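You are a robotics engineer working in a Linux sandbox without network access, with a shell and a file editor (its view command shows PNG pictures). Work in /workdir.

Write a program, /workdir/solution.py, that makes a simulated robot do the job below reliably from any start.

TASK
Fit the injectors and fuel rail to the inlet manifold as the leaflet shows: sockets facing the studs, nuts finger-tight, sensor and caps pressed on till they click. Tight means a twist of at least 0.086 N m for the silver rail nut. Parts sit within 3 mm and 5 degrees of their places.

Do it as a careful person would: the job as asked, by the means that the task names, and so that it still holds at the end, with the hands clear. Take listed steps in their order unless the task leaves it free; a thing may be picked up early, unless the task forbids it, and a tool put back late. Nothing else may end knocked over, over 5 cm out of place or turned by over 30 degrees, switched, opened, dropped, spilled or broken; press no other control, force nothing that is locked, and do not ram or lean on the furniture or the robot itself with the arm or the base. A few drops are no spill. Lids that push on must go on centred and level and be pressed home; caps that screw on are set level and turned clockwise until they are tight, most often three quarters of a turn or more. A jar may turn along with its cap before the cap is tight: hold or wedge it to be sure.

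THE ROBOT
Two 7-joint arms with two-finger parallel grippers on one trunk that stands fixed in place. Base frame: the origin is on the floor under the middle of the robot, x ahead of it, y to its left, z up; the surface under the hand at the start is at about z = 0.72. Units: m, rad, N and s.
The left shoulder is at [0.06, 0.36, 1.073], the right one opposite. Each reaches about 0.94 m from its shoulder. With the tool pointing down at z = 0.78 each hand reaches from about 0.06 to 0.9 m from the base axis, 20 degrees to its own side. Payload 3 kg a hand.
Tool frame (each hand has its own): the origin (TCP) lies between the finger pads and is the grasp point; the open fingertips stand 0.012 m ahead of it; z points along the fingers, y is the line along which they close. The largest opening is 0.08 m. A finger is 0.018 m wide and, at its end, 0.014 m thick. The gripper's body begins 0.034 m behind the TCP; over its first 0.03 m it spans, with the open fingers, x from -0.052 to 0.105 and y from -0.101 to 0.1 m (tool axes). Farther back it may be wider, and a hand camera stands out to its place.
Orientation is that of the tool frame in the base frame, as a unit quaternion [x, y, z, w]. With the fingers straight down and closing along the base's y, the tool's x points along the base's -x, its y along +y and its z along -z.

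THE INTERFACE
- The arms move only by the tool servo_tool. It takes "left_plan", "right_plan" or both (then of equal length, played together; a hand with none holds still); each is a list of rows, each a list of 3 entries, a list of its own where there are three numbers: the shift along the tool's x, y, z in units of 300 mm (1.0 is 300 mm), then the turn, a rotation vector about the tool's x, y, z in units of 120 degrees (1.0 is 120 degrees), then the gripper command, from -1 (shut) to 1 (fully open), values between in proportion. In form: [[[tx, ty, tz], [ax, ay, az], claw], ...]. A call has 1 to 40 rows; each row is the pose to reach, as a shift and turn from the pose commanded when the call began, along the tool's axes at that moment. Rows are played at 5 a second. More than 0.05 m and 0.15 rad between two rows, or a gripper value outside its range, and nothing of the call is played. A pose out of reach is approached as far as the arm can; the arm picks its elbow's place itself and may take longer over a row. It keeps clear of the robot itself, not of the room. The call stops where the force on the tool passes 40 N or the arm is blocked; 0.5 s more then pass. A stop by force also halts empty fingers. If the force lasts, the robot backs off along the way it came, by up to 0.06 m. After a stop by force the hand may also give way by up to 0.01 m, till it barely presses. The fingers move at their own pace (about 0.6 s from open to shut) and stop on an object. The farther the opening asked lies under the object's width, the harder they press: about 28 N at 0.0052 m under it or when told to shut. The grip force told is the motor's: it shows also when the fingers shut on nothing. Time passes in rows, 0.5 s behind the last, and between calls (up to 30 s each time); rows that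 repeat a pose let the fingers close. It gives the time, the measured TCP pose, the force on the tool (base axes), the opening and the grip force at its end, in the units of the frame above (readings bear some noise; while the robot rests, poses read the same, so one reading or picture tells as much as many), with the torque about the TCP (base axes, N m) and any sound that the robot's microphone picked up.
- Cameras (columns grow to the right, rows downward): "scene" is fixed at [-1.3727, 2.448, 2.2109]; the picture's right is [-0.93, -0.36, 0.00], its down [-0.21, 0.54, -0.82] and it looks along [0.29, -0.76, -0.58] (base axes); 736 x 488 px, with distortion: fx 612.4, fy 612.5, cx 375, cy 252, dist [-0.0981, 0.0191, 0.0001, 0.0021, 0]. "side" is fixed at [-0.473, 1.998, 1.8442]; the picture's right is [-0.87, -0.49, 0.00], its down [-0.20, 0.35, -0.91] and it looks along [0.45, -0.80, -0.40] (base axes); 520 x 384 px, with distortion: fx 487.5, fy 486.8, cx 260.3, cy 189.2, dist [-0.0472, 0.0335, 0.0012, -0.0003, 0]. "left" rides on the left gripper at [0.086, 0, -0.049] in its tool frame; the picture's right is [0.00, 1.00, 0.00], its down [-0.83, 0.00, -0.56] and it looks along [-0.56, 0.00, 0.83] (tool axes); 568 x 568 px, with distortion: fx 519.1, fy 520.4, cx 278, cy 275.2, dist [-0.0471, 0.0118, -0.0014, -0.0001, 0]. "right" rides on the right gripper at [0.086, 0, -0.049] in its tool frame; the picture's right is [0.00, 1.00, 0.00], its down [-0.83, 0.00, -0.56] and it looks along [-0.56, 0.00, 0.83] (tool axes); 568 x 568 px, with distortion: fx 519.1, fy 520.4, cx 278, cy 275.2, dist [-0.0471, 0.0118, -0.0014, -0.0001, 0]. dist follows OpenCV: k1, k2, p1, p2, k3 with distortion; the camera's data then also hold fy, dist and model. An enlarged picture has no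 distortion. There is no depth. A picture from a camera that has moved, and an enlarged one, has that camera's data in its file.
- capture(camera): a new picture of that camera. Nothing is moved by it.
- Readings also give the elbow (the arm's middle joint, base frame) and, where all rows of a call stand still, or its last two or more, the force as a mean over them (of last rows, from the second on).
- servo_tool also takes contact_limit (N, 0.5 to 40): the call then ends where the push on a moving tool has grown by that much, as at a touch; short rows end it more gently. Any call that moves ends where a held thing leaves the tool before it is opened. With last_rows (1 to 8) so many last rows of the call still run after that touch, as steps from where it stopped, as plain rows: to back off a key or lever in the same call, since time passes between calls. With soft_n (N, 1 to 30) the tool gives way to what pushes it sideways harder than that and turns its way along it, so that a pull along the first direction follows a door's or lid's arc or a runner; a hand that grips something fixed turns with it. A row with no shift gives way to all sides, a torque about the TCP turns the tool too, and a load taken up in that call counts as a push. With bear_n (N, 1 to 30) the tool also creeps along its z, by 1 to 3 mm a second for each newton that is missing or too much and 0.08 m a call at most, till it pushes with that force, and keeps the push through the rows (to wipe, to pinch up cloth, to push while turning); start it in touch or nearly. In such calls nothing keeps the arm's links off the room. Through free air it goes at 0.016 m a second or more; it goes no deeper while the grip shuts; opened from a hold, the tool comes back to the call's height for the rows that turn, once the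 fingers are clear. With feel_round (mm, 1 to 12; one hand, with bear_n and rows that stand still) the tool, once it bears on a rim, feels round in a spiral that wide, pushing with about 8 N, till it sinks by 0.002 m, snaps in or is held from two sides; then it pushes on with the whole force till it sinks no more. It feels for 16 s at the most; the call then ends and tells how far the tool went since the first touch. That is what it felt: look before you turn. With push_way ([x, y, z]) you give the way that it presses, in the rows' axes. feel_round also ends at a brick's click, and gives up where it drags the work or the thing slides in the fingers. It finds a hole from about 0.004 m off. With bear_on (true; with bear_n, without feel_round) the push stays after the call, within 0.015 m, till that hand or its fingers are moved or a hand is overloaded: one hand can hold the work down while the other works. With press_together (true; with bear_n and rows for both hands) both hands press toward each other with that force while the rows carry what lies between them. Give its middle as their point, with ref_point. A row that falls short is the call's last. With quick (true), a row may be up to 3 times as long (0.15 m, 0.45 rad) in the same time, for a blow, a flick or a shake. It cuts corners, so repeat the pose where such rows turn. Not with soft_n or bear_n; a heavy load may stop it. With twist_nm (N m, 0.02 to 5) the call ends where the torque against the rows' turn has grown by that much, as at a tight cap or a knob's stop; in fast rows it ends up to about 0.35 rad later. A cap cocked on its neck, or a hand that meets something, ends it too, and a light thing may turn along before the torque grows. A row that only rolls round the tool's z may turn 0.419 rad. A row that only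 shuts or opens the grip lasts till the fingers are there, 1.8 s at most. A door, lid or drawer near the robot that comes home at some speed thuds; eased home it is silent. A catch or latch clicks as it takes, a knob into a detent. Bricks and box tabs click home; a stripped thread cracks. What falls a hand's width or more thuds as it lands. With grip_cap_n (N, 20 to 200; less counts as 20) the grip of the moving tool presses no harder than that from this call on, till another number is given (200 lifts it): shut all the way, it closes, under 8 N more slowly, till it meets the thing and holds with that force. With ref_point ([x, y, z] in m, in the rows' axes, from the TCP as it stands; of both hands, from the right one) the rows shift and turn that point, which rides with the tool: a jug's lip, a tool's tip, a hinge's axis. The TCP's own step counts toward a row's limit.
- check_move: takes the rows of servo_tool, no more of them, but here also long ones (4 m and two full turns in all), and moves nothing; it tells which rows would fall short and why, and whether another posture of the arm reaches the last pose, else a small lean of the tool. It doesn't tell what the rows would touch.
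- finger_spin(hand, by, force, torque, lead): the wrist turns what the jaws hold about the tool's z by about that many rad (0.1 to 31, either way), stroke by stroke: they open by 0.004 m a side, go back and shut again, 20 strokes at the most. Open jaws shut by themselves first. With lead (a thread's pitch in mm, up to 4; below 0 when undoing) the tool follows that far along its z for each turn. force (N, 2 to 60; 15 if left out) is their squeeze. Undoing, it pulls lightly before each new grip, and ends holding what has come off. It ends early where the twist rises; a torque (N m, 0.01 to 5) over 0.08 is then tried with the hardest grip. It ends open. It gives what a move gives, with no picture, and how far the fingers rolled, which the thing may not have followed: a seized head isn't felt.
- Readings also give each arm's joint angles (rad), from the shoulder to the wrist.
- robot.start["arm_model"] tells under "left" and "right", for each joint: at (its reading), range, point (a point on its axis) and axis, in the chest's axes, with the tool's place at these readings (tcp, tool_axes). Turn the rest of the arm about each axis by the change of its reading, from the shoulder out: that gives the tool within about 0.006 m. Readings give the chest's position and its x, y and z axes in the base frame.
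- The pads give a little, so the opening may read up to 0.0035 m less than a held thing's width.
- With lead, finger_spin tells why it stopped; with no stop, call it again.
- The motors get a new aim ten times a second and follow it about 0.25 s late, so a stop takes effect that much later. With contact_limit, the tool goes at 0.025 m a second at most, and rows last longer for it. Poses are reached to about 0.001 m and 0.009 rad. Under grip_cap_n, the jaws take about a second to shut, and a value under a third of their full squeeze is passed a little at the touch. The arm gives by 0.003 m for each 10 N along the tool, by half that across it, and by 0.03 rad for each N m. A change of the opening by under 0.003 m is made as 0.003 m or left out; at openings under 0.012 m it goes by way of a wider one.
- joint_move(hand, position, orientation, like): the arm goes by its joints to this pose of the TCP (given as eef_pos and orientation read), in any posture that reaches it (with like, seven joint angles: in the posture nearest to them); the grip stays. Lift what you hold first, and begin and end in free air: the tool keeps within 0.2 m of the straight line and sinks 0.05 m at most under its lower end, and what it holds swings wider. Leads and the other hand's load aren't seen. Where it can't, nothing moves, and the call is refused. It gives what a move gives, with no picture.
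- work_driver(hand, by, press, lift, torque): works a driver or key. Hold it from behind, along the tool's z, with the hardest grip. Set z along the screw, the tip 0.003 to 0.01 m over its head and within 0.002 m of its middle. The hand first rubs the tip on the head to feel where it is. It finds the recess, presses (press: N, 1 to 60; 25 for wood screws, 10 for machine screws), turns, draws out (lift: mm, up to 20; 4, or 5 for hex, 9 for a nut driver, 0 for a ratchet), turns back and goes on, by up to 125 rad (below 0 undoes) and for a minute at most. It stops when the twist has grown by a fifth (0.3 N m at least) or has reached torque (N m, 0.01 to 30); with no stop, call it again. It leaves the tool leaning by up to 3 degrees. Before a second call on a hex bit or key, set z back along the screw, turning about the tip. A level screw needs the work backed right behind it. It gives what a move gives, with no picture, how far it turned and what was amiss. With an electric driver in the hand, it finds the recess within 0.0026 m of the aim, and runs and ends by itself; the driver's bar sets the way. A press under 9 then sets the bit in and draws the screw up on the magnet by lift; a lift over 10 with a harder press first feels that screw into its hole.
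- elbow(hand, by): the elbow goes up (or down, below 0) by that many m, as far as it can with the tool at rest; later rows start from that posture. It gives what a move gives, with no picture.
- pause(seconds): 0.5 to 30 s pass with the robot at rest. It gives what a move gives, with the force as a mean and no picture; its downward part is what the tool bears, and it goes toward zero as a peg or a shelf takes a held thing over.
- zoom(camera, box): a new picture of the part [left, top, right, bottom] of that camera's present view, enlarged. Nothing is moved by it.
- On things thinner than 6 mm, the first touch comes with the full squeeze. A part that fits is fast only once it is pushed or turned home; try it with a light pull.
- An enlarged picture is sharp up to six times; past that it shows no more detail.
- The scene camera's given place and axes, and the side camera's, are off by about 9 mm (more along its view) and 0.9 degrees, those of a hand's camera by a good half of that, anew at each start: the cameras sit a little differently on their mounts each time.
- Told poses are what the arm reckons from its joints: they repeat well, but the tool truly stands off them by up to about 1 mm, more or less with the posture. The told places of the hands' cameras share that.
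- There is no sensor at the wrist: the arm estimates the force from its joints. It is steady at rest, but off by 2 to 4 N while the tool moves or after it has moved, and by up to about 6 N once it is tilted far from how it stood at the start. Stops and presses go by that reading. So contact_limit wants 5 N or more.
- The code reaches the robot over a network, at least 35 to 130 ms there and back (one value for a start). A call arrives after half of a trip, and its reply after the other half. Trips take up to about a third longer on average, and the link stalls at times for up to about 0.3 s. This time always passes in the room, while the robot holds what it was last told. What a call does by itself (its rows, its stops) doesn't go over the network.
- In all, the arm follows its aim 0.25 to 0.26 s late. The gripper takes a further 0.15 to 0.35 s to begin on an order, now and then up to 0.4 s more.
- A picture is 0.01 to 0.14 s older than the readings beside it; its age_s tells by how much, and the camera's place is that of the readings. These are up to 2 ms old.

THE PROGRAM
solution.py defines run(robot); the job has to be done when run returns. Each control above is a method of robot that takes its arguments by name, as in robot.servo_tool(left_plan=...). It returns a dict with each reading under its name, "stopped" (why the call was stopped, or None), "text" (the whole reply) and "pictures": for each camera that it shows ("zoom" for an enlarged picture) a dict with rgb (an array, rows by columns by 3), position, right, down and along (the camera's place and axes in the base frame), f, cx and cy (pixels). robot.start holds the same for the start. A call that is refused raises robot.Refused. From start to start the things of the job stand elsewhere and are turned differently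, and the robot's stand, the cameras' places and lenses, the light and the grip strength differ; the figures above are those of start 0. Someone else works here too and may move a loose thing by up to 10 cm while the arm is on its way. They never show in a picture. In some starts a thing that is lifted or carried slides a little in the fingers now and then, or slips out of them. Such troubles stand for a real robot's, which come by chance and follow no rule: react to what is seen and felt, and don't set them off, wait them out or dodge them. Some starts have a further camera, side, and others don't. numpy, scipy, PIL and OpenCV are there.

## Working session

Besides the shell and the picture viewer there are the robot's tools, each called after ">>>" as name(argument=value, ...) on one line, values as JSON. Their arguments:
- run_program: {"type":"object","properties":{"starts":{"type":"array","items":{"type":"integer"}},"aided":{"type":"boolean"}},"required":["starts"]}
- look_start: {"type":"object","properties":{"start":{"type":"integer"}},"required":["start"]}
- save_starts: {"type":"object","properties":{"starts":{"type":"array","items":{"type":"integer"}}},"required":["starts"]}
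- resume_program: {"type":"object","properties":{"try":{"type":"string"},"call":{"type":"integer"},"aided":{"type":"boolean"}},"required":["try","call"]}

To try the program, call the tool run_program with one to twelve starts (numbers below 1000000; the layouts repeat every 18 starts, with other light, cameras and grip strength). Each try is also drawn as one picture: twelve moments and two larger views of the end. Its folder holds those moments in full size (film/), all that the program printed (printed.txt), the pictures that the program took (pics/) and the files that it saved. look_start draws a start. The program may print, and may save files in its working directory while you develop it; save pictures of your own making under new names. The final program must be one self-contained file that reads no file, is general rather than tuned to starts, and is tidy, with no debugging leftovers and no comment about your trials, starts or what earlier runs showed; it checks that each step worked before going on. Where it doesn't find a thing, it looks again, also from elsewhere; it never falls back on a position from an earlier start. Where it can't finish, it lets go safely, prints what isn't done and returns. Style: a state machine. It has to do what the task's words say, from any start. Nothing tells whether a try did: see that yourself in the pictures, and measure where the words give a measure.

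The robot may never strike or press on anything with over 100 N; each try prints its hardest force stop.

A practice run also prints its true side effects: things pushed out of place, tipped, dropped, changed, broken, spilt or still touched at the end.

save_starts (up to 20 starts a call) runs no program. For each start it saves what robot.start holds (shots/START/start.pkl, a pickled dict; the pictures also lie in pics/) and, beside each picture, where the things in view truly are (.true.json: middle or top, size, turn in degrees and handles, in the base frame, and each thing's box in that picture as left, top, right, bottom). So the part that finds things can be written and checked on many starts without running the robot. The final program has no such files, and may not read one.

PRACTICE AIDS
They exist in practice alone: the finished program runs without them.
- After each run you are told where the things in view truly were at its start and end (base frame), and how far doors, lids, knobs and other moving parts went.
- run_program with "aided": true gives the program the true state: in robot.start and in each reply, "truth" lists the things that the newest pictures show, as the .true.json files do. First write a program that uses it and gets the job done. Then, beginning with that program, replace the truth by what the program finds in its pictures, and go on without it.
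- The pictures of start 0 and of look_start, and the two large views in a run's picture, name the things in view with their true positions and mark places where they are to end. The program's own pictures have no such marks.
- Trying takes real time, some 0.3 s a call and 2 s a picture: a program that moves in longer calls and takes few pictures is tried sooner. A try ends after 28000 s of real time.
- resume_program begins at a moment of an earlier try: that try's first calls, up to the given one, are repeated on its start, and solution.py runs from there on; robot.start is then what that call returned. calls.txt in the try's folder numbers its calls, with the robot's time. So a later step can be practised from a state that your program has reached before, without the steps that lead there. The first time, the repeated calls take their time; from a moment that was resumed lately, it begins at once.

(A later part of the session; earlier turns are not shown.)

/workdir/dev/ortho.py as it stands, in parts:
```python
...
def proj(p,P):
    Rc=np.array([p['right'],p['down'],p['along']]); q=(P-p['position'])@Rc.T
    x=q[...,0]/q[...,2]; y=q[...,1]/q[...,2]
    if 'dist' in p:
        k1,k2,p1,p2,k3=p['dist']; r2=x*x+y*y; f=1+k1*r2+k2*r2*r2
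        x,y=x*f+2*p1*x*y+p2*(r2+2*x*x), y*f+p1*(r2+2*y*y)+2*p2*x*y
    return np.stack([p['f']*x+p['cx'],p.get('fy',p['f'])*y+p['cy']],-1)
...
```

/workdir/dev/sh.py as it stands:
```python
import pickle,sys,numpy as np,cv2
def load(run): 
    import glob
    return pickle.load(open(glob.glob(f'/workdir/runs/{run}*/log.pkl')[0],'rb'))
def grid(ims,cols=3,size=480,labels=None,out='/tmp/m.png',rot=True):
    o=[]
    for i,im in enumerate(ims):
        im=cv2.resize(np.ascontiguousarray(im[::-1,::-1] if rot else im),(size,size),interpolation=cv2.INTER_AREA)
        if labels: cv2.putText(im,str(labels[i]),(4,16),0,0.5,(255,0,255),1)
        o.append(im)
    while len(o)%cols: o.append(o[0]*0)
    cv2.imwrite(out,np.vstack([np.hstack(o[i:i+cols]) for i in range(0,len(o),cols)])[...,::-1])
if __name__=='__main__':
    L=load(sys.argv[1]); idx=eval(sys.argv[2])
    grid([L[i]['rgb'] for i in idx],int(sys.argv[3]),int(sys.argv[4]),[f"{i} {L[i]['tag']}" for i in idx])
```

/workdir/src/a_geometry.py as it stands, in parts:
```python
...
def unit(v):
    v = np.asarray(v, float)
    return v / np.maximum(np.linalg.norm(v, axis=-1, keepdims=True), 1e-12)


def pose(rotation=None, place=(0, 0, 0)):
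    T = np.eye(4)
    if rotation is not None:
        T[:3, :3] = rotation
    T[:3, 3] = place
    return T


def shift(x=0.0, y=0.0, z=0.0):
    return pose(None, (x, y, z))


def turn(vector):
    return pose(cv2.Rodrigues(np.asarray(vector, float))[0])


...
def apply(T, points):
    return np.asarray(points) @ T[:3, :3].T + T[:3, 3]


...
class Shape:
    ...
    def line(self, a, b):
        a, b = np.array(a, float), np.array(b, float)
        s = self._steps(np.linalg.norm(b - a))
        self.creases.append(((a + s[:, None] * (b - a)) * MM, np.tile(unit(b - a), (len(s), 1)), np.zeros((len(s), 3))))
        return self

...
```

```bash
cd /workdir; cat dev/d_man2.py; cat dev/d_parts.py; cat dev/ortho.py; cat dev/e1.py; python3 -c "
import pickle,json
s=pickle.load(open('shots/0/start.pkl','rb'))
print(s.keys()); print(json.dumps(s['arm_model']))
print(s['text'])
L=pickle.load(open('runs/005_start0/log.pkl','rb'))
print(L[0].keys()); print(L[0]['truth'])
"
```

```text
from dims import *
def man(px0,px1,py,pz,fx0,fx1,fy,fz,rr,rz,by,cx,cz,cr,sx,sy,p0,p1,ph,sr,sh,sc,br,bh,bc,ox,oy,oh,orr,oi,nx,ny,nb,nbh,nr,nh,nc,dr,dz,hr,hz):
    S=Shape(1.0)
    S.box((px0,-py,0),(px1,py,pz))
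    S.box((fx0,-fy,pz-5),(fx1,fy,fz),fillet=3)
    S.lathe((cx,0,cz),EY,[(cr,-105),(cr,95)],rings=())
    for y in (-by,0,by):
        S.lathe((0,y,rz),EX,[(rr,fx1),(rr,cx)],rings=())
        S.lathe((0,y,0),EZ,[(br,rz),(br,hz)],rings=())
        S.ring((0,y,0),EZ,bc,bh).ring((0,y,0),EZ,br-0.5,bh).ring((0,y,0),EZ,hr,hz)
        S.ring((fx0,y,dz),-EX,dr,0.05,1)
    for y in (-sy,sy):
        S.lathe((sx,y,0),EZ,[(p0,pz),(p1,ph),(sr,ph),(sr,sh-sc),(sr-sc,sh)],rings=(1,2,4))
    S.lathe((ox,oy,0),EZ,[(orr,cz),(orr,oh-.5),(orr-.5,oh)],rings=(2,)).ring((ox,oy,0),EZ,oi,oh).ring((ox,oy,0),EZ,oi-1,oh-1)
    S.lathe((nx,ny,0),EZ,[(nb,cz),(nb,nbh),(nr,nbh),(nr,nh-nc),(nr-nc,nh)],rings=(1,2,3,4))
    return S
par=dict(px0=-70,px1=110,py=135,pz=6,fx0=-61.5,fx1=-52,fy=112,fz=50,rr=17,rz=26,by=78,cx=75,cz=36,cr=30,sx=-40,sy=39,p0=11,p1=8.5,ph=109,sr=4,sh=155,sc=1.2,br=14,bh=60,bc=11,ox=75,oy=60,oh=80,orr=15,oi=7.7,nx=75,ny=-60,nb=9,nbh=72,nr=3.5,nh=84,nc=1.2,dr=12.5,dz=26,hr=5.9,hz=56)
L=load('007'); pics=[p for p in L[:29]]; wide=[p for p in pics if p['tag']=='m']
T=shift(.6265,.1297,.719); m=np.array([-1.46,1.16,-6,2.7,-.6,4.4])
par,T,m=fit(man,par,[],wide,T,m,[1.5,1,1,.7,.5],fitmount=True,viewsig=0.2)
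fixed=('px0','px1','py','by','sy','pz')
par,T,m=fit(man,par,[k for k in par if k not in fixed],pics,T,m,[.8,.6,.5,.4,.3,.2,.15],fitmount=True,viewsig=0.3)
pickle.dump((par,T,m),open('/tmp/man.pk','wb'))
show([pics[i] for i in (6,12,8,18,20,10)],3,500)
def rack(x0,x1,y0,y1,h,hx,hy,hp,hr,b0,b1,c0,c1,bh,bx,by,br):
    S=Shape(1.0)
    S.box((x0,y0,0),(x1,y1,h)).box((b0,c0,0),(b1,c1,bh))
    for k in (-1,0,1): S.ring((hx,hy+k*hp,0),EZ,hr,h-1).ring((hx,hy+k*hp,0),EZ,hr+1,h)
    S.ring((bx,by,0),EZ,br,bh-1).ring((bx,by,0),EZ,br+1,bh)
    return S
pickle.dump(0,open('/tmp/x','wb'))
for i in (29,32,35):
    P=L[i]; C=told(P)@nudge(m*MM)
    print(i,P['f'],C[:3,3])
from dims import *
L=load('007'); _,TM,m=pickle.load(open('/tmp/man.pk','rb'))
def hit(i,x,y,z,size=520,m=m):
    P=L[i]; C=told(P)@nudge(m*MM); u=567.5-(x+.5)*568/size; v=567.5-(y+.5)*568/size
    d=C[:3,:3]@[(u-P['cx'])/P['f'],(v-P['cy'])/P['f'],1]; return C[:3,3]+d*(z-C[2,3])/d[2]
def rack(x0,x1,y0,y1,h,hx,hy,hp,hr,b0,b1,c0,c1,bh,bx,by,br):
    S=Shape(1.0)
    S.box((x0,y0,0),(x1,y1,h),fillet=0.6).box((b0,c0,0),(b1,c1,bh),fillet=0.6)
    for k in (-1,0,1): S.ring((hx,hy+k*hp,0),EZ,hr,h-1)
    S.ring((bx,by,0),EZ,br,bh-1)
    return S
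if __name__=='__main__':
    a=apply(inverse(TM),hit(29,318,271,.749))*1000; b=apply(inverse(TM),hit(29,93,273,.739))*1000; print(a,b)
    par=dict(x0=a[0]-20,x1=a[0]+20,y0=a[1]-80,y1=a[1]+80,h=29,hx=a[0],hy=a[1],hp=55,hr=5,b0=b[0]-20,b1=b[0]+20,c0=b[1]-20,c1=b[1]+20,bh=19,bx=b[0],by=b[1],br=7)
    fit(rack,par,list(par),L[29:36],TM,m,[2,1.5,1,1,.7,.5,.4,.3,.2],posefree=(0,)*6)
    keep=[L[32],L[34]]
    def ring(r,h,c,ri,ci):
        return Shape(0.4).lathe((0,0,0),EZ,[(r-c,0),(r,c),(r,h-c),(r-c,h)],rings=(1,2)).ring((0,0,0),EZ,ri,h-ci)
    print('seal'); fit(ring,dict(r=9.5,h=12,c=.5,ri=5,ci=1),['r','h','ri'],L[42:45],shift(.612,.563,.7195),m,[2,1.5,1,.7,.5,.3,.2,.1],posefree=(1,1,1,0,0,0),viewsig=0.4)
    keep+=[L[43]]
    def inj(r,rn,rt,h1,h2,h3,h4,s0,s1,sx,sw,rc):
        S=Shape(0.5)
        S.lathe((0,0,0),EZ,[(rn-1,0),(rn,1.5),(rn,h1),(rc,h1),(rc,h2),(r,h2),(r,h3),(rt,h3),(rt,h4-2),(rt-1.5,h4)],rings=(0,3,5,6,9))
        S.box((-sx,-sw,s0),(-5,sw,s1),fillet=1.5)
        return S
    tip=hit(36,276,340,.728,400); top=hit(36,70,106,.728,400); z=unit(top-tip); print(np.linalg.norm(top-tip))
    x=np.cross(EZ,z)*np.sign(np.cross(EZ,z)@(tip-hit(36,190,120,.728,400))*0+1)
    if x@(hit(36,190,120,.728,400)-tip)>0: x=-x
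    T=pose(np.column_stack([x,np.cross(z,x),z]),tip)
    par=dict(r=8.5,rc=8.5,rn=4.5,rt=5.5,h1=24,h2=40,h3=66,h4=80,s0=50,s1=62,sx=21.5,sw=7)
    fit(inj,par,list(par),L[36:39],T,m,[2,1.5,1,.7,.5,.4,.3,.2,.1],posefree=(1,)*6,viewsig=0.4)
    keep+=L[36:39]
    show(keep,3,450)
import pickle,glob,numpy as np,cv2
def proj(p,P):
    Rc=np.array([p['right'],p['down'],p['along']]); q=(P-p['position'])@Rc.T
    x=q[...,0]/q[...,2]; y=q[...,1]/q[...,2]
    if 'dist' in p:
        k1,k2,p1,p2,k3=p['dist']; r2=x*x+y*y; f=1+k1*r2+k2*r2*r2
        x,y=x*f+2*p1*x*y+p2*(r2+2*x*x), y*f+p1*(r2+2*y*y)+2*p2*x*y
    return np.stack([p['f']*x+p['cx'],p.get('fy',p['f'])*y+p['cy']],-1)
def ortho(pics,res=0.002,z=0.725):
    xs=np.arange(1.05,0.25,-res); ys=np.arange(0.8,-0.7,-res)
    P=np.stack(np.meshgrid(xs,ys,[z],indexing='ij'),-1)[:,:,0]
    out=np.zeros(P.shape,np.uint8); best=np.full(P.shape[:2],1e9)
    for p in pics:
        uv=proj(p,P).astype(np.float32)
        im=cv2.remap(p['rgb'],uv[...,0],uv[...,1],cv2.INTER_LINEAR)
        d=np.linalg.norm(P[...,:2]-p['position'][:2],axis=-1)
        bad=(uv<0).any(-1)|(uv>567).any(-1)|((uv[...,1]>395)&(abs(uv[...,0]-284)>170))
        d[bad]=2e9; m=d<best; out[m]=im[m]; best[m]=d[m]
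    return out
if __name__=='__main__':
    ims=[]
    for s in range(18):
        f=sorted(glob.glob(f'runs/00[56]_start{s}/log.pkl'))[-1]
        o=ortho(pickle.load(open(f,'rb')),0.0022).copy(); cv2.putText(o,str(s),(5,25),0,0.9,(255,0,255),2); ims.append(o)
    for k in range(2):
        cv2.imwrite(f'/tmp/o{k}.png',np.vstack([np.hstack(ims[k*9+i*3:k*9+i*3+3]) for i in range(3)])[...,::-1])
def run(robot):
    L = Arm(robot, 'left'); Rr = Arm(robot, 'right')
    def v(A,t,d,yaw,off,tag,zooms=(),full=True):
        p,R=view(t,d,yaw,off)
        A.go(p,R,1,hold=4); A.last=robot.pause(seconds=0.5)
        if full: snap(A,[0,0,568,568],tag)
        for P,h in zooms: snap(A,box(A,P,h),tag+'z')
    t=[0.767,0.494,0.731]
    for yaw,off,d in [(0,0.15,0.2),(-0.4,1.15,0.25),(0.9,0.9,0.2),(-1.3,0.8,0.2)]:
        v(L,t,d,yaw,off,'sensor',[(t,0.03)],False)
    v(L,[0.9,0.25,0.85],0.5,-1.2,0.9,'leaf')
    v(L,[0.9,0.25,0.85],0.55,0,0.9,'leaf')
    save()
dict_keys(['stopped', 'text', 't', 'left_eef_pos', 'left_orientation', 'left_wrist_force', 'left_moment', 'left_gripper_width', 'left_gripper_force', 'left_joint angles', 'left_elbow', 'right_eef_pos', 'right_orientation', 'right_wrist_force', 'right_moment', 'right_gripper_width', 'right_gripper_force', 'right_joint angles', 'right_elbow', 'chest position', 'chest axes', 'pictures', 'arm_model'])
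{"left": {"at": [0.07295, -0.04416, 0.04677, 1.97117, 0.00297, 1.21667, 0.12025], "range": [[-2.86234, 2.86234], [-1.72788, 1.72788], [-2.86234, 2.86234], [0.10472, 3.03687], [-2.86234, 2.86234], [-0.57596, 3.12414], [-3.64774, 2.07694]], "point": [[0.06, 0.36, 0.0], [0.06, 0.36, 0.0], [0.0461, 0.361, 0.3157], [0.1279, 0.3512, 0.3193], [0.5138, 0.3049, 0.2627], [0.5138, 0.3049, 0.2627], [0.6009, 0.2944, 0.1555]], "axis": [[0.0, 0.0, -1.0], [0.0728, 0.9973, 0.0], [0.0441, -0.0032, -0.999], [0.1194, 0.9928, 0.0021], [-0.9306, 0.1112, 0.3488], [0.1183, 0.993, -0.0007], [0.0022, 0.0005, 1.0]], "slides": [false, false, false, false, false, false, false], "tcp": [0.6007, 0.2944, 0.0555], "tool_axes": [[-1.0, -0.0016, 0.0022], [-0.0016, 1.0, -0.0004], [-0.0022, -0.0005, -1.0]]}, "right": {"at": [0.02548, -0.1206, 0.02164, 2.04535, 0.00436, 1.21475, 0.04608], "range": [[-2.86234, 2.86234], [-1.72788, 1.72788], [-2.86234, 2.86234], [0.10472, 3.03687], [-2.86234, 2.86234], [-0.57596, 3.12414], [-3.64774, 2.07694]], "point": [[0.06, -0.36, 0.0], [0.06, -0.36, 0.0], [0.022, -0.361, 0.3137], [0.1038, -0.3571, 0.3236], [0.4922, -0.339, 0.2679], [0.4922, -0.339, 0.2679], [0.5803, -0.3348, 0.1611]], "axis": [[0.0, 0.0, 1.0], [-0.0254, 0.9997, 0.0], [-0.1203, -0.0031, 0.9927], [-0.0469, 0.9989, -0.0026], [0.937, 0.0431, -0.3466], [-0.0454, 0.999, 0.0015], [0.0021, 0.0016, -1.0]], "slides": [false, false, false, false, false, false, false], "tcp": [0.5805, -0.3347, 0.0611], "tool_axes": [[-1.0, 0.0006, -0.0021], [0.0006, 1.0, 0.0016], [0.0021, 0.0016, -1.0]]}}
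t: 0.0
left_eef_pos: [0.6005, 0.2946, 1.1285]
left_orientation: [-0.001, 1.0, 0.0, -0.001]
left_wrist_force: [0.0, 0.0, 0.0]
left_moment: [0.0, 0.0, 0.0]
left_gripper_width: 0.0799
left_gripper_force: 0.0
left_joint angles: [0.073, -0.044, 0.047, 1.97, 0.003, 1.216, 0.12]
left_elbow: [0.1281, 0.3509, 1.3918]
right_eef_pos: [0.5804, -0.3345, 1.134]
right_orientation: [0.0, 1.0, 0.001, 0.001]
right_wrist_force: [0.0, 0.0, 0.0]
right_moment: [0.0, 0.0, 0.0]
right_gripper_width: 0.0799
right_gripper_force: 0.0
right_joint angles: [0.026, -0.12, 0.021, 2.046, 0.005, 1.215, 0.045]
right_elbow: [0.104, -0.3569, 1.3969]
chest position: [-0.0001, -0.0, 1.0731]
chest axes: [[1.0, 0.0004, 0.0], [-0.0004, 1.0, 0.0], [0.0, 0.0, 1.0]]
dict_keys(['position', 'right', 'down', 'along', 'f', 'cx', 'cy', 'fy', 'dist', 'model', 'age_s', 'rgb', 'arm', 'tag', 'pose', 'cmd', 'q', 'width', 'truth'])
[{'name': 'fuel injector', 'centre': [0.542, 0.215, 0.728], 'size': [0.017, 0.03, 0.08], 'yaw': -161.0, 'tilt': 90, 'foot_top_z': [0.719, 0.738]}, {'name': 'injector seal', 'centre': [0.612, 0.563, 0.726], 'size': [0.019, 0.019, 0.012], 'yaw': 165.0, 'tilt': 0, 'foot_top_z': [0.72, 0.732]}, {'name': 'fuel injector', 'centre': [0.663, 0.281, 0.728], 'size': [0.017, 0.03, 0.08], 'yaw': 92.0, 'tilt': 90, 'foot_top_z': [0.719, 0.738]}, {'name': 'injector seal', 'centre': [0.423, 0.3, 0.726], 'size': [0.019, 0.019, 0.012], 'yaw': 91.0, 'tilt': 0, 'foot_top_z': [0.72, 0.732]}, {'name': 'fuel injector', 'centre': [0.474, 0.226, 0.728], 'size': [0.017, 0.03, 0.08], 'yaw': 131.0, 'tilt': 90, 'foot_top_z': [0.719, 0.738]}, {'name': 'rail spacer', 'centre': [0.522, -0.167, 0.735], 'size': [0.017, 0.017, 0.03], 'yaw': 5.0, 'tilt': 0, 'foot_top_z': [0.72, 0.75]}, {'name': 'fuel rail', 'centre': [0.627, -0.32, 0.74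], 'size': [0.222, 0.061, 0.04], 'yaw': -6.0, 'tilt': 0, 'foot_top_z': [0.72, 0.76]}, {'name': 'silver rail nut', 'centre': [0.601, -0.237, 0.725], 'size': [0.017, 0.017, 0.011], 'yaw': -116.0, 'tilt': 0, 'foot_top_z': [0.72, 0.731]}, {'name': 'silver rail nut', 'centre': [0.809, -0.075, 0.725], 'size': [0.017, 0.017, 0.011], 'yaw': 62.0, 'tilt': 0, 'foot_top_z': [0.72, 0.731]}, {'name': 'air sensor', 'centre': [0.768, 0.495, 0.731], 'size': [0.022, 0.038, 0.029], 'yaw': 157.0, 'tilt': 90, 'foot_top_z': [0.72, 0.742]}, {'name': 'yellow vacuum cap', 'centre': [0.651, -0.14, 0.728], 'size': [0.015, 0.015, 0.017], 'yaw': -18.0, 'tilt': 0, 'foot_top_z': [0.72, 0.737]}]
```

View /workdir/start0/pics/000_scene.png

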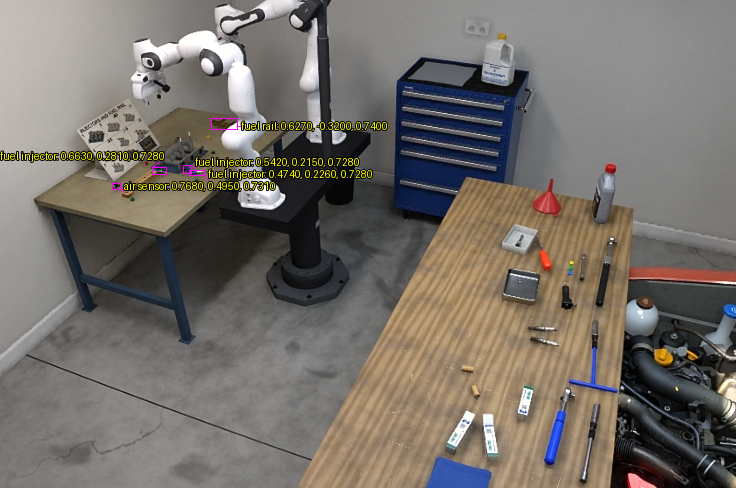

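```bash
cd /workdir; python3 dev/sh.py 005_start7 "[0,1,2,3,4,5,6,7]" 4 450
```

```text
(no output)
```

View /tmp/m.png

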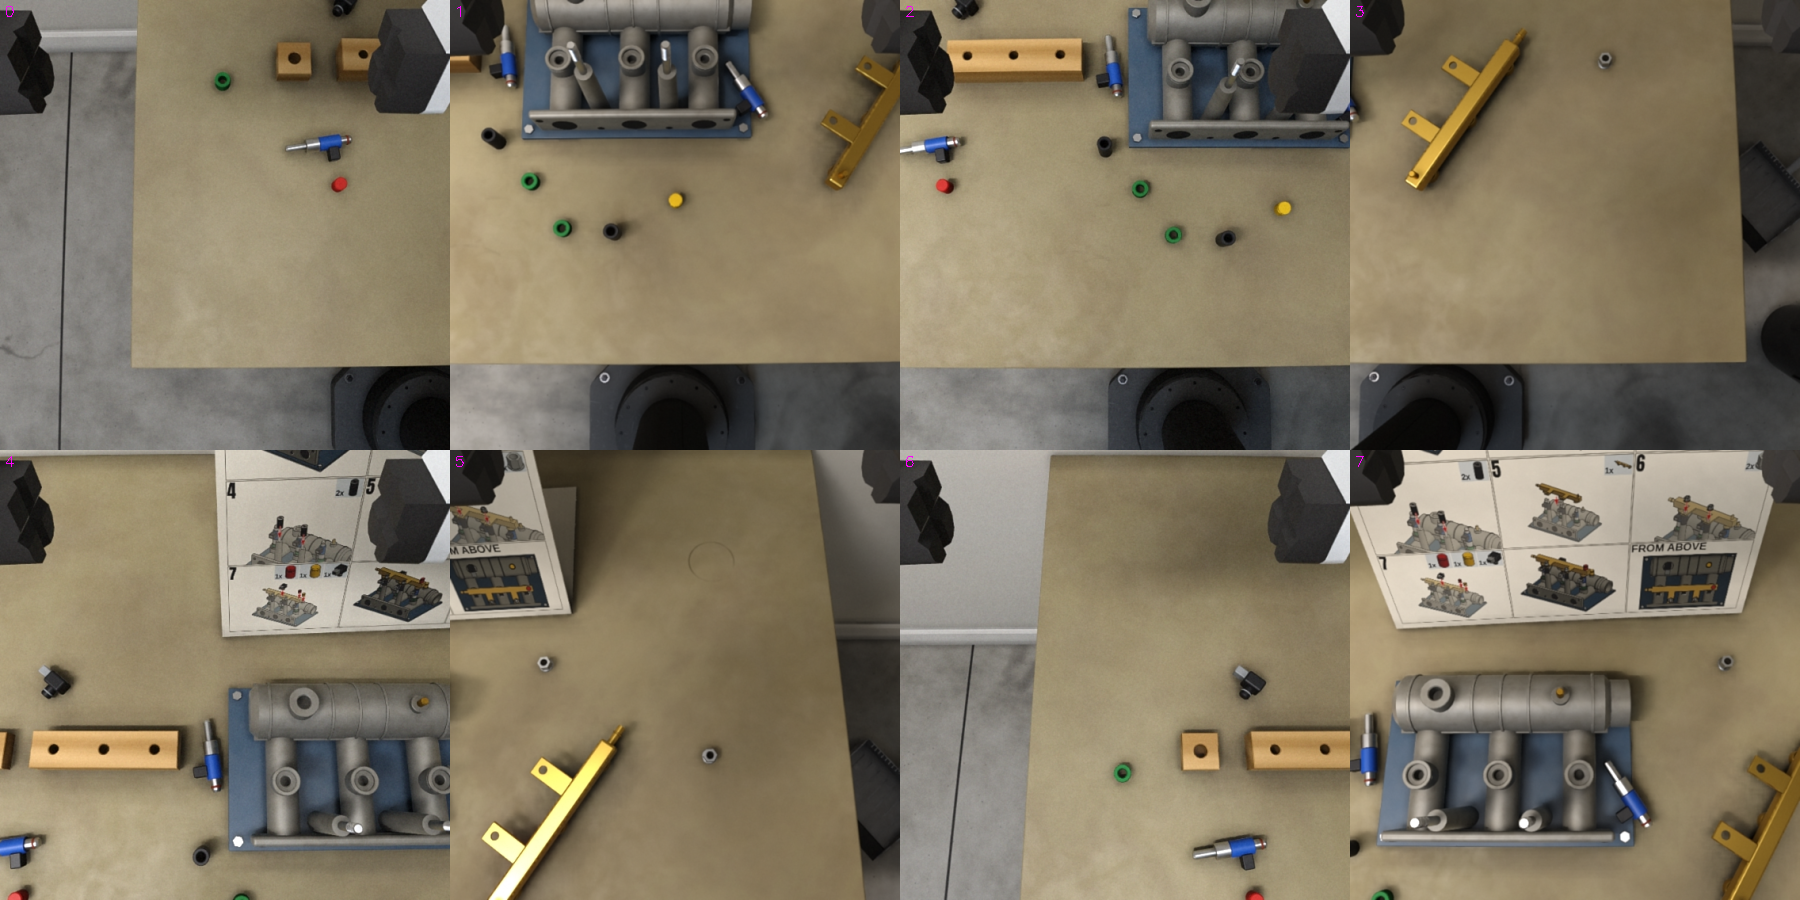

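```bash
cd /workdir; cat > dev/k1.py <<'EOF'
import sys; sys.path.insert(0,'/workdir/dev')
from sh import *
exec(open('/workdir/src/a_geometry.py').read())
np.set_printoptions(precision=2,suppress=True,linewidth=170)
s=pickle.load(open('shots/0/start.pkl','rb'))
def fk(n,q):
    m=s['arm_model'][n]; chest=pose(np.array(s['chest axes']).T,s['chest position'])
    T=chest; P=[];A=[]
    for p,a,d in zip(m['point'],m['axis'],np.array(q)-m['at']):
        P.append(apply(T,p)); A.append(T[:3,:3]@unit(a)); T=T@shift(*p)@turn(unit(a)*d)@shift(*-np.array(p))
    T=T@pose(np.array(m['tool_axes']).T,m['tcp']); P=np.array(P);A=np.array(A)
    return T,np.vstack([np.cross(A,T[:3,3]-P).T,A.T]),P
for run in ('005_start0','007','008'):
    last=None
    for i,P in enumerate(load(run)):
        q=np.array(P['q'])
        if last is not None and abs(q-last).max()<.02: continue
        last=q
        T,J,pts=fk(P['arm'],q); n=np.linalg.svd(J)[2][-1]; n*=np.sign(n[0])
        print(run[:3],i,P['arm'][0],q,'err',(T[:3,3]-P['pose'][0])*1000,'p',T[:3,3],'z',T[:3,2],'n.q %.2f'%(n@(q-[0,-.1,0,2,0,1.2,0])))
EOF
python3 dev/k1.py
```

```text
005 0 l [-0.13 -0.08 -0.17  1.99 -0.15  1.71 -0.28] err [-0.67  0.81  0.29] p [0.46 0.52 1.12] z [-0.48 -0.   -0.88] n.q 0.03
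005 1 r [0.3  0.17 0.31 1.71 0.23 1.68 0.61] err [-0.14  0.1   0.35] p [ 0.46 -0.02  1.12] z [-0.48 -0.   -0.88] n.q -0.05
005 2 l [ 0.17 -0.05  0.18  1.96  0.18  1.7   0.34] err [0.2  0.16 0.32] p [0.46 0.17 1.12] z [-0.48 -0.   -0.88] n.q -0.00
005 3 r [-0.02 -0.15 -0.02  2.08 -0.02  1.72 -0.03] err [ 0.55  0.58 -0.22] p [ 0.46 -0.38  1.12] z [-0.48 -0.   -0.88] n.q 0.00
005 4 l [0.17 0.5  0.14 1.21 0.02 1.72 0.31] err [-0.34 -0.45  0.27] p [0.67 0.17 1.12] z [-0.3   0.   -0.96] n.q -0.09
005 5 r [-0.02  0.39 -0.02  1.37 -0.    1.68 -0.03] err [0.14 0.01 0.04] p [ 0.67 -0.38  1.12] z [-0.3   0.   -0.95] n.q 0.01
005 6 l [-0.2   0.46 -0.04  1.26 -0.05  1.71 -0.24] err [-0.07 -0.31 -0.62] p [0.67 0.52 1.12] z [-0.3  -0.   -0.95] n.q -0.05
005 7 r [0.36 0.73 0.14 0.84 0.04 1.85 0.48] err [ 0.5  -0.52 -0.75] p [ 0.67 -0.05  1.12] z [-0.3   0.   -0.96] n.q -0.05
007 0 l [0.24 1.1  0.13 0.54 0.07 2.06 0.35] err [-0.35 -0.15 -0.94] p [0.7  0.14 0.98] z [-0.55 -0.   -0.83] n.q -0.02
007 5 l [ 0.25  0.14  0.16  2.17 -0.04  0.82  0.44] err [ 0.03 -0.01  0.18] p [0.57 0.14 0.97] z [ 0.02 -0.   -1.  ] n.q 0.01
007 10 l [ 0.35  0.09  0.03  2.54 -0.89  0.21  1.23] err [-0.36  0.86 -0.28] p [0.52 0.14 0.91] z [ 0.4   0.   -0.91] n.q 0.05
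007 15 l [ 0.14  0.23  0.19  2.01 -0.11  0.99 -0.41] err [0.47 1.52 0.66] p [0.61 0.18 0.98] z [-0.05  0.07 -1.  ] n.q -0.01
007 16 l [-0.24  0.33  0.31  2.05  0.36  0.78 -1.78] err [-0.14  1.07  0.55] p [0.65 0.29 0.93] z [ 0.01 -0.35 -0.94] n.q 0.05
007 21 l [ 0.3   0.43  0.18  1.68 -0.46  1.25 -0.9 ] err [-0.13  0.77  0.44] p [0.65 0.14 0.99] z [ 0.01  0.39 -0.92] n.q 0.04
007 22 l [0.42 0.28 0.01 1.94 0.09 0.95 1.07] err [-0.17  0.01  0.64] p [0.6  0.1  0.98] z [-0.06 -0.06 -1.  ] n.q 0.12
007 23 l [ 0.43  0.34 -0.05  1.85  0.26  0.91  1.62] err [-0.29  0.04 -0.46] p [0.64 0.1  0.98] z [-0.02 -0.19 -0.98] n.q 0.08
007 28 l [0.28 0.33 0.08 1.65 0.07 1.42 0.34] err [-0.05  0.79 -0.1 ] p [0.61 0.14 1.04] z [-0.28 -0.   -0.96] n.q 0.08
007 29 l [-0.04  0.9  -0.1   1.03  0.01  1.79 -0.13] err [-0.32  0.66  0.47] p [0.7  0.43 0.92] z [-0.55  0.   -0.84] n.q 0.13
007 32 l [-0.11  0.11  0.    2.61  0.32  0.11 -0.43] err [-0.35 -0.04  0.32] p [0.55 0.43 0.89] z [ 0.31 -0.   -0.95] n.q 0.11
007 35 l [-0.27  0.33  0.04  2.06 -0.01  0.74 -1.43] err [-0.2   0.29  0.22] p [0.64 0.49 0.92] z [ 0.02 -0.01 -1.  ] n.q 0.09
007 36 l [0.17 0.38 0.07 2.1  0.1  1.19 0.17] err [-0.11 -0.82 -0.09] p [0.51 0.23 0.86] z [-0.51  0.   -0.86] n.q 0.05
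007 37 l [ 2.08  0.56 -1.24  2.76  0.72  0.24  0.9 ] err [-0.33  1.2  -0.1 ] p [0.41 0.18 0.84] z [ 0.28  0.22 -0.93] n.q 0.27
007 38 l [ 0.26  0.26 -0.48  2.67 -1.69 -0.44  0.65] err [-0.63 -0.03 -0.38] p [0.42 0.29 0.84] z [ 0.23 -0.27 -0.93] n.q 0.52
007 39 l [-0.04  0.49 -0.05  2.03 -2.79 -0.57  2.06] err [-0.02  0.16  0.28] p [0.51 0.34 0.84] z [ 0.09 -0.16 -0.98] n.q -2.23
007 40 l [-2.15  1.7   0.72  2.64 -2.85  0.36  1.12] err [-0.61  0.52  0.08] p [0.42 0.34 0.77] z [ 0.75 -0.38 -0.55] n.q 0.92
007 41 l [-1.98  1.58  0.81  2.54 -2.76  0.2   0.96] err [-0.12 -0.1   0.43] p [0.44 0.35 0.77] z [ 0.7  -0.47 -0.53] n.q 1.45
007 42 l [-0.86  1.03  0.87  1.33 -0.75  1.68  0.08] err [ 0.11 -0.14  0.89] p [0.65 0.56 0.86] z [-0.51 -0.   -0.86] n.q -1.77
007 43 l [-1.17  0.44  0.76  2.39 -1.44  0.36  1.55] err [-0.09  0.35  0.35] p [0.55 0.51 0.84] z [ 0.27  0.23 -0.94] n.q -1.54
007 44 l [-1.75  1.07  1.19  2.12 -0.95  0.76 -0.94] err [-0.01  0.35  0.69] p [0.56 0.63 0.84] z [ 0.22 -0.28 -0.93] n.q -1.41
007 45 r [0.04 0.7  0.03 1.44 0.01 1.55 0.06] err [ 0.23  0.59 -0.13] p [ 0.66 -0.32  0.9 ] z [-0.52  0.   -0.86] n.q -0.01
007 47 r [ 0.25  0.12 -0.23  2.72 -0.37 -0.05  0.4 ] err [ 0.35 -0.11  0.46] p [ 0.52 -0.32  0.87] z [ 0.35  0.   -0.94] n.q -0.24
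007 49 r [-1.27  0.63  1.06  2.27 -0.35  0.57 -1.31] err [ 0.37 -0.36  0.04] p [ 0.6  -0.42  0.87] z [ 0.1   0.33 -0.94] n.q -0.50
007 51 r [-0.27  0.76  0.58  1.52 -0.24  1.5   0.36] err [ 0.02  0.2  -0.01] p [ 0.64 -0.24  0.89] z [-0.52 -0.   -0.85] n.q -0.95
007 52 r [-0.1   0.17  0.2   2.6  -1.32  0.07  1.4 ] err [-0.72 -0.23 -0.33] p [ 0.5  -0.24  0.85] z [ 0.35  0.   -0.94] n.q -0.46
007 53 r [-1.33  0.83  1.19  2.36 -0.81  0.55 -0.86] err [-0.37  0.53  0.1 ] p [ 0.57 -0.34  0.85] z [ 0.1   0.34 -0.94] n.q -0.90
007 54 r [-0.47  0.71  0.92  1.82 -0.32  1.4   0.59] err [-0.58  0.46  0.09] p [ 0.56 -0.17  0.9 ] z [-0.52 -0.   -0.85] n.q -1.42
007 55 r [-0.56  0.04  0.91  2.74 -1.31  0.15  1.62] err [-0.22 -0.32 -0.03] p [ 0.42 -0.17  0.86] z [ 0.35 -0.   -0.94] n.q -1.12
007 56 r [-1.43  0.79  1.32  2.6  -1.01  0.48 -0.56] err [0.5  0.29 0.45] p [ 0.49 -0.27  0.87] z [ 0.1   0.33 -0.94] n.q -0.86
007 57 r [-0.12  1.1   0.78  1.01 -0.43  1.74  0.53] err [-0.09  0.16  0.58] p [ 0.69 -0.14  0.89] z [-0.52 -0.   -0.85] n.q -1.36
007 58 r [-0.33  0.38  0.67  2.36 -1.23  0.34  1.42] err [-0.41  0.64 -0.11] p [ 0.54 -0.14  0.86] z [ 0.35 -0.   -0.94] n.q -1.10
007 59 r [-1.03  0.92  1.15  2.17 -0.9   0.6  -0.65] err [0.04 0.15 0.1 ] p [ 0.62 -0.24  0.86] z [ 0.09  0.34 -0.94] n.q -1.16
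007 60 r [ 0.28  0.36  0.05  2.15 -0.58  0.73  2.08] err [-0.11  0.2  -0.31] p [ 0.6  -0.22  0.87] z [ 0.1  -0.34 -0.94] n.q -0.38
007 63 r [ 0.82 -0.17 -0.39  2.38  1.06  0.82 -1.86] err [-0.19  1.35  0.52] p [ 0.5  -0.06  1.08] z [ 0.    0.75 -0.66] n.q 0.66
007 65 l [-1.76  0.15  2.1   2.47 -0.19  0.75  0.49] err [0.17 0.39 0.4 ] p [0.5  0.2  0.96] z [ 0.01 -0.   -1.  ] n.q -2.34
007 66 r [ 0.82 -0.17 -0.39  2.38  1.06  0.82 -1.86] err [-0.19  0.95  0.52] p [ 0.5  -0.06  1.08] z [ 0.    0.75 -0.66] n.q 0.66
007 68 l [-1.93  0.12  2.27  2.48 -0.14  0.74  2.02] err [-0.38  0.36 -0.  ] p [0.5  0.2  0.96] z [ 0.01 -0.   -1.  ] n.q -2.55
007 69 r [ 0.82 -0.17 -0.39  2.38  1.06  0.82 -1.86] err [-0.19  0.85  0.  ] p [ 0.5  -0.06  1.08] z [ 0.    0.75 -0.66] n.q 0.66
007 71 l [-1.86  0.13  2.21  2.48 -0.16  0.74  1.27] err [0.08 0.87 0.15] p [0.5  0.2  0.96] z [ 0.01 -0.   -1.  ] n.q -2.49
007 72 r [ 0.82 -0.17 -0.39  2.38  1.06  0.82 -1.86] err [-0.19  0.85  0.  ] p [ 0.5  -0.06  1.08] z [ 0.    0.75 -0.66] n.q 0.66
007 74 l [-1.55  0.24  1.89  2.47 -0.33  0.78 -0.98] err [-0.    0.68  0.1 ] p [0.5  0.2  0.96] z [ 0. -0. -1.] n.q -1.87
008 0 l [-0.12  1.25 -0.05  0.51 -0.01  1.77 -0.15] err [-0.56  0.73 -0.5 ] p [0.77 0.47 0.88] z [-0.39 -0.   -0.92] n.q 0.04
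008 1 l [-1.16  0.59  0.88  2.33  0.46 -0.01 -1.34] err [-0.53  0.06 -0.4 ] p [0.63 0.52 0.86] z [ 0.53 -0.21 -0.83] n.q 0.81
008 2 l [ 0.71  0.73 -0.79  1.98  0.57  0.44  0.52] err [-0.39  0.14 -0.19] p [0.71 0.43 0.86] z [ 0.23  0.23 -0.94] n.q 0.80
008 3 l [-0.24  0.66 -0.04  1.66  0.34  0.8  -1.81] err [-0.29  0.31 -0.51] p [0.73 0.52 0.87] z [ 0.1  -0.2  -0.97] n.q 0.57
008 4 l [-0.27  0.47 -0.02  1.2   0.34  1.41 -1.55] err [-0.44  0.53  0.5 ] p [0.76 0.5  1.17] z [ 0.16 -0.28 -0.95] n.q 0.27
008 5 l [-0.04 -0.45  0.3   2.31  0.05  0.92  0.23] err [-0.34  0.32  0.74] p [0.53 0.23 1.19] z [ 0.35  0.   -0.94] n.q -0.17
```

```bash
cd /workdir
cat > dev/col.py <<'EOF'
import sys; sys.path.insert(0,'/workdir/dev')
from sh import *
from ortho import proj
import glob
N=500
H=np.zeros((2,N,N)); C=np.zeros((2,N,N,3))
for s in range(18):
    L=pickle.load(open(sorted(glob.glob(f'runs/00[56]_start{s}/log.pkl'))[-1],'rb'))
    for P in L:
        rgb=cv2.GaussianBlur(P['rgb'].astype(np.float32),(0,0),0.7); lg=np.log(rgb+6)
        f=np.stack([lg[...,0]-lg[...,1],lg[...,2]-lg[...,1],lg.max(-1)],-1)
        m=(f[...,1]<-0.08)&(f[...,1]>-0.42)&(f[...,0]>-.05)&(f[...,0]<.18)
        t=np.median(f[m],0); f-=t
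        mask=np.zeros((568,568),np.uint8)
        for T in P['truth']:
            uv=proj(P,np.array(T['centre'])); r=int(max(T['size'])*520/0.45*.5+8)
            cv2.circle(mask,(int(uv[0]),int(uv[1])),r,1,-1)
        g=cv2.morphologyEx(lg,cv2.MORPH_GRADIENT,np.ones((3,3))).max(-1)
        sel=((mask>0)|(np.random.rand(568,568)<0.02))&(g<0.35)
        v=f[sel]; c=rgb[sel]
        for k,(x,y) in enumerate([(v[:,0],v[:,1]),(v[:,2]+.5,v[:,1])]):
            i=np.clip((x+2)*125,0,N-1).astype(int); j=np.clip((2-y)*125,0,N-1).astype(int)
            np.add.at(H[k],(j,i),1); np.add.at(C[k],(j,i),c)
im=C/np.maximum(H,1)[...,None]; al=np.clip(np.log(H+1)/2.5,0,1)[...,None]; im=(im*al+255*(1-al)).astype(np.uint8)
o=[]
for k in range(2):
    a=cv2.resize(im[k],(800,800),interpolation=0)
    for t in np.arange(-2,2,.5):
        p=int((t+2)*200); cv2.line(a,(p,0),(p,800),(200,200,255),1); cv2.putText(a,str(t-.5*k),(p,790),0,.4,(0,0,0)); cv2.line(a,(0,p),(800,p),(200,200,255),1); cv2.putText(a,str(-t),(0,p+12),0,.4,(0,0,0))
    o.append(a)
cv2.imwrite('/tmp/m.png',np.hstack(o)[...,::-1])
EOF
python3 dev/col.py
```

```text
(no output)
```

View /tmp/m.png

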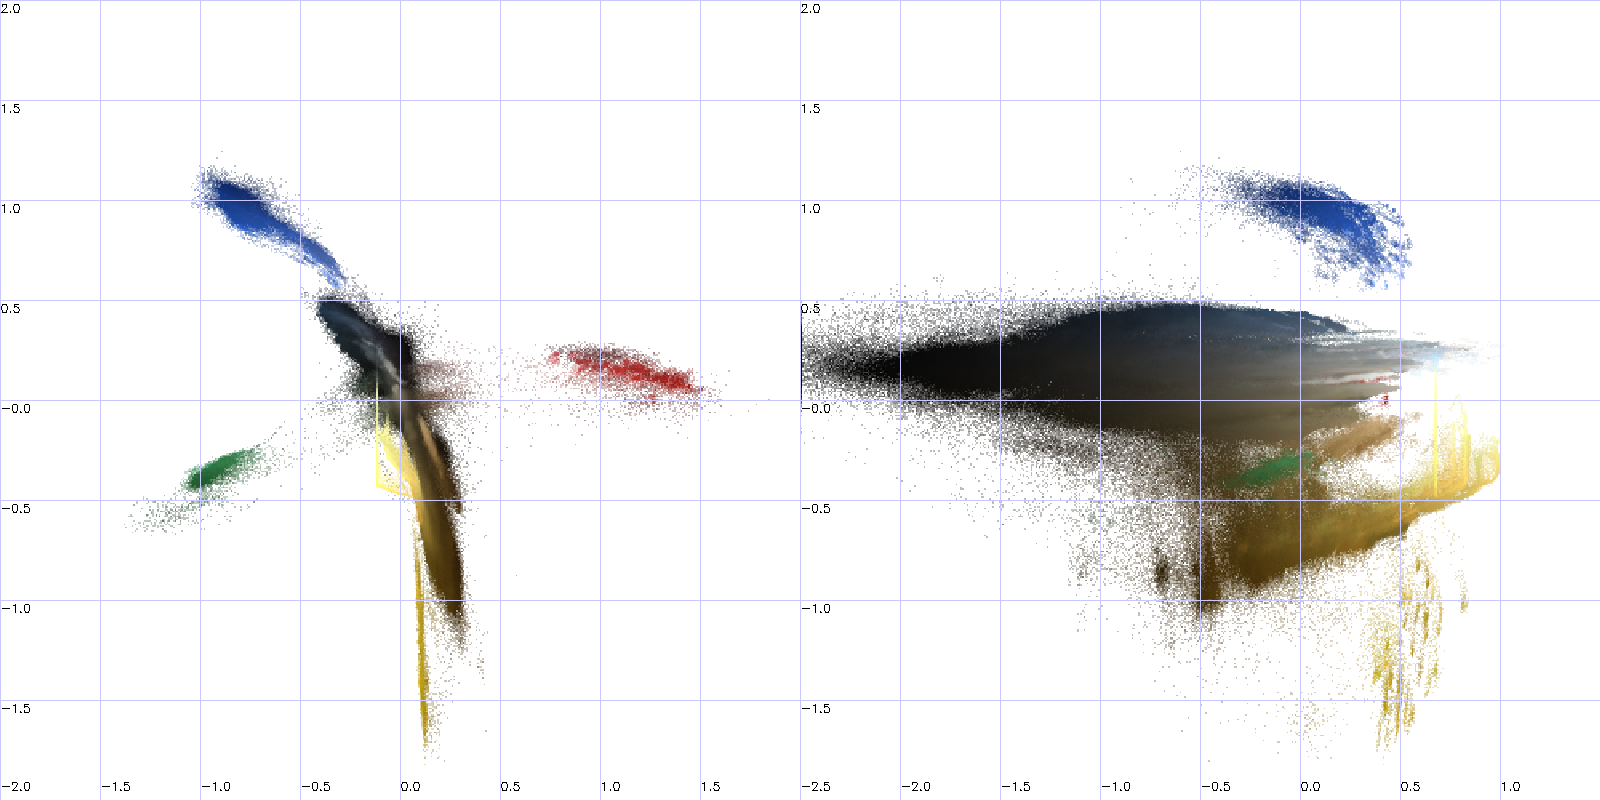

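```bash
cd /workdir; python3 dev/sh.py 007 "[63,64,66,69,72,74,36,43,52,55,58,47]" 4 450
```

```text
(no output)
```

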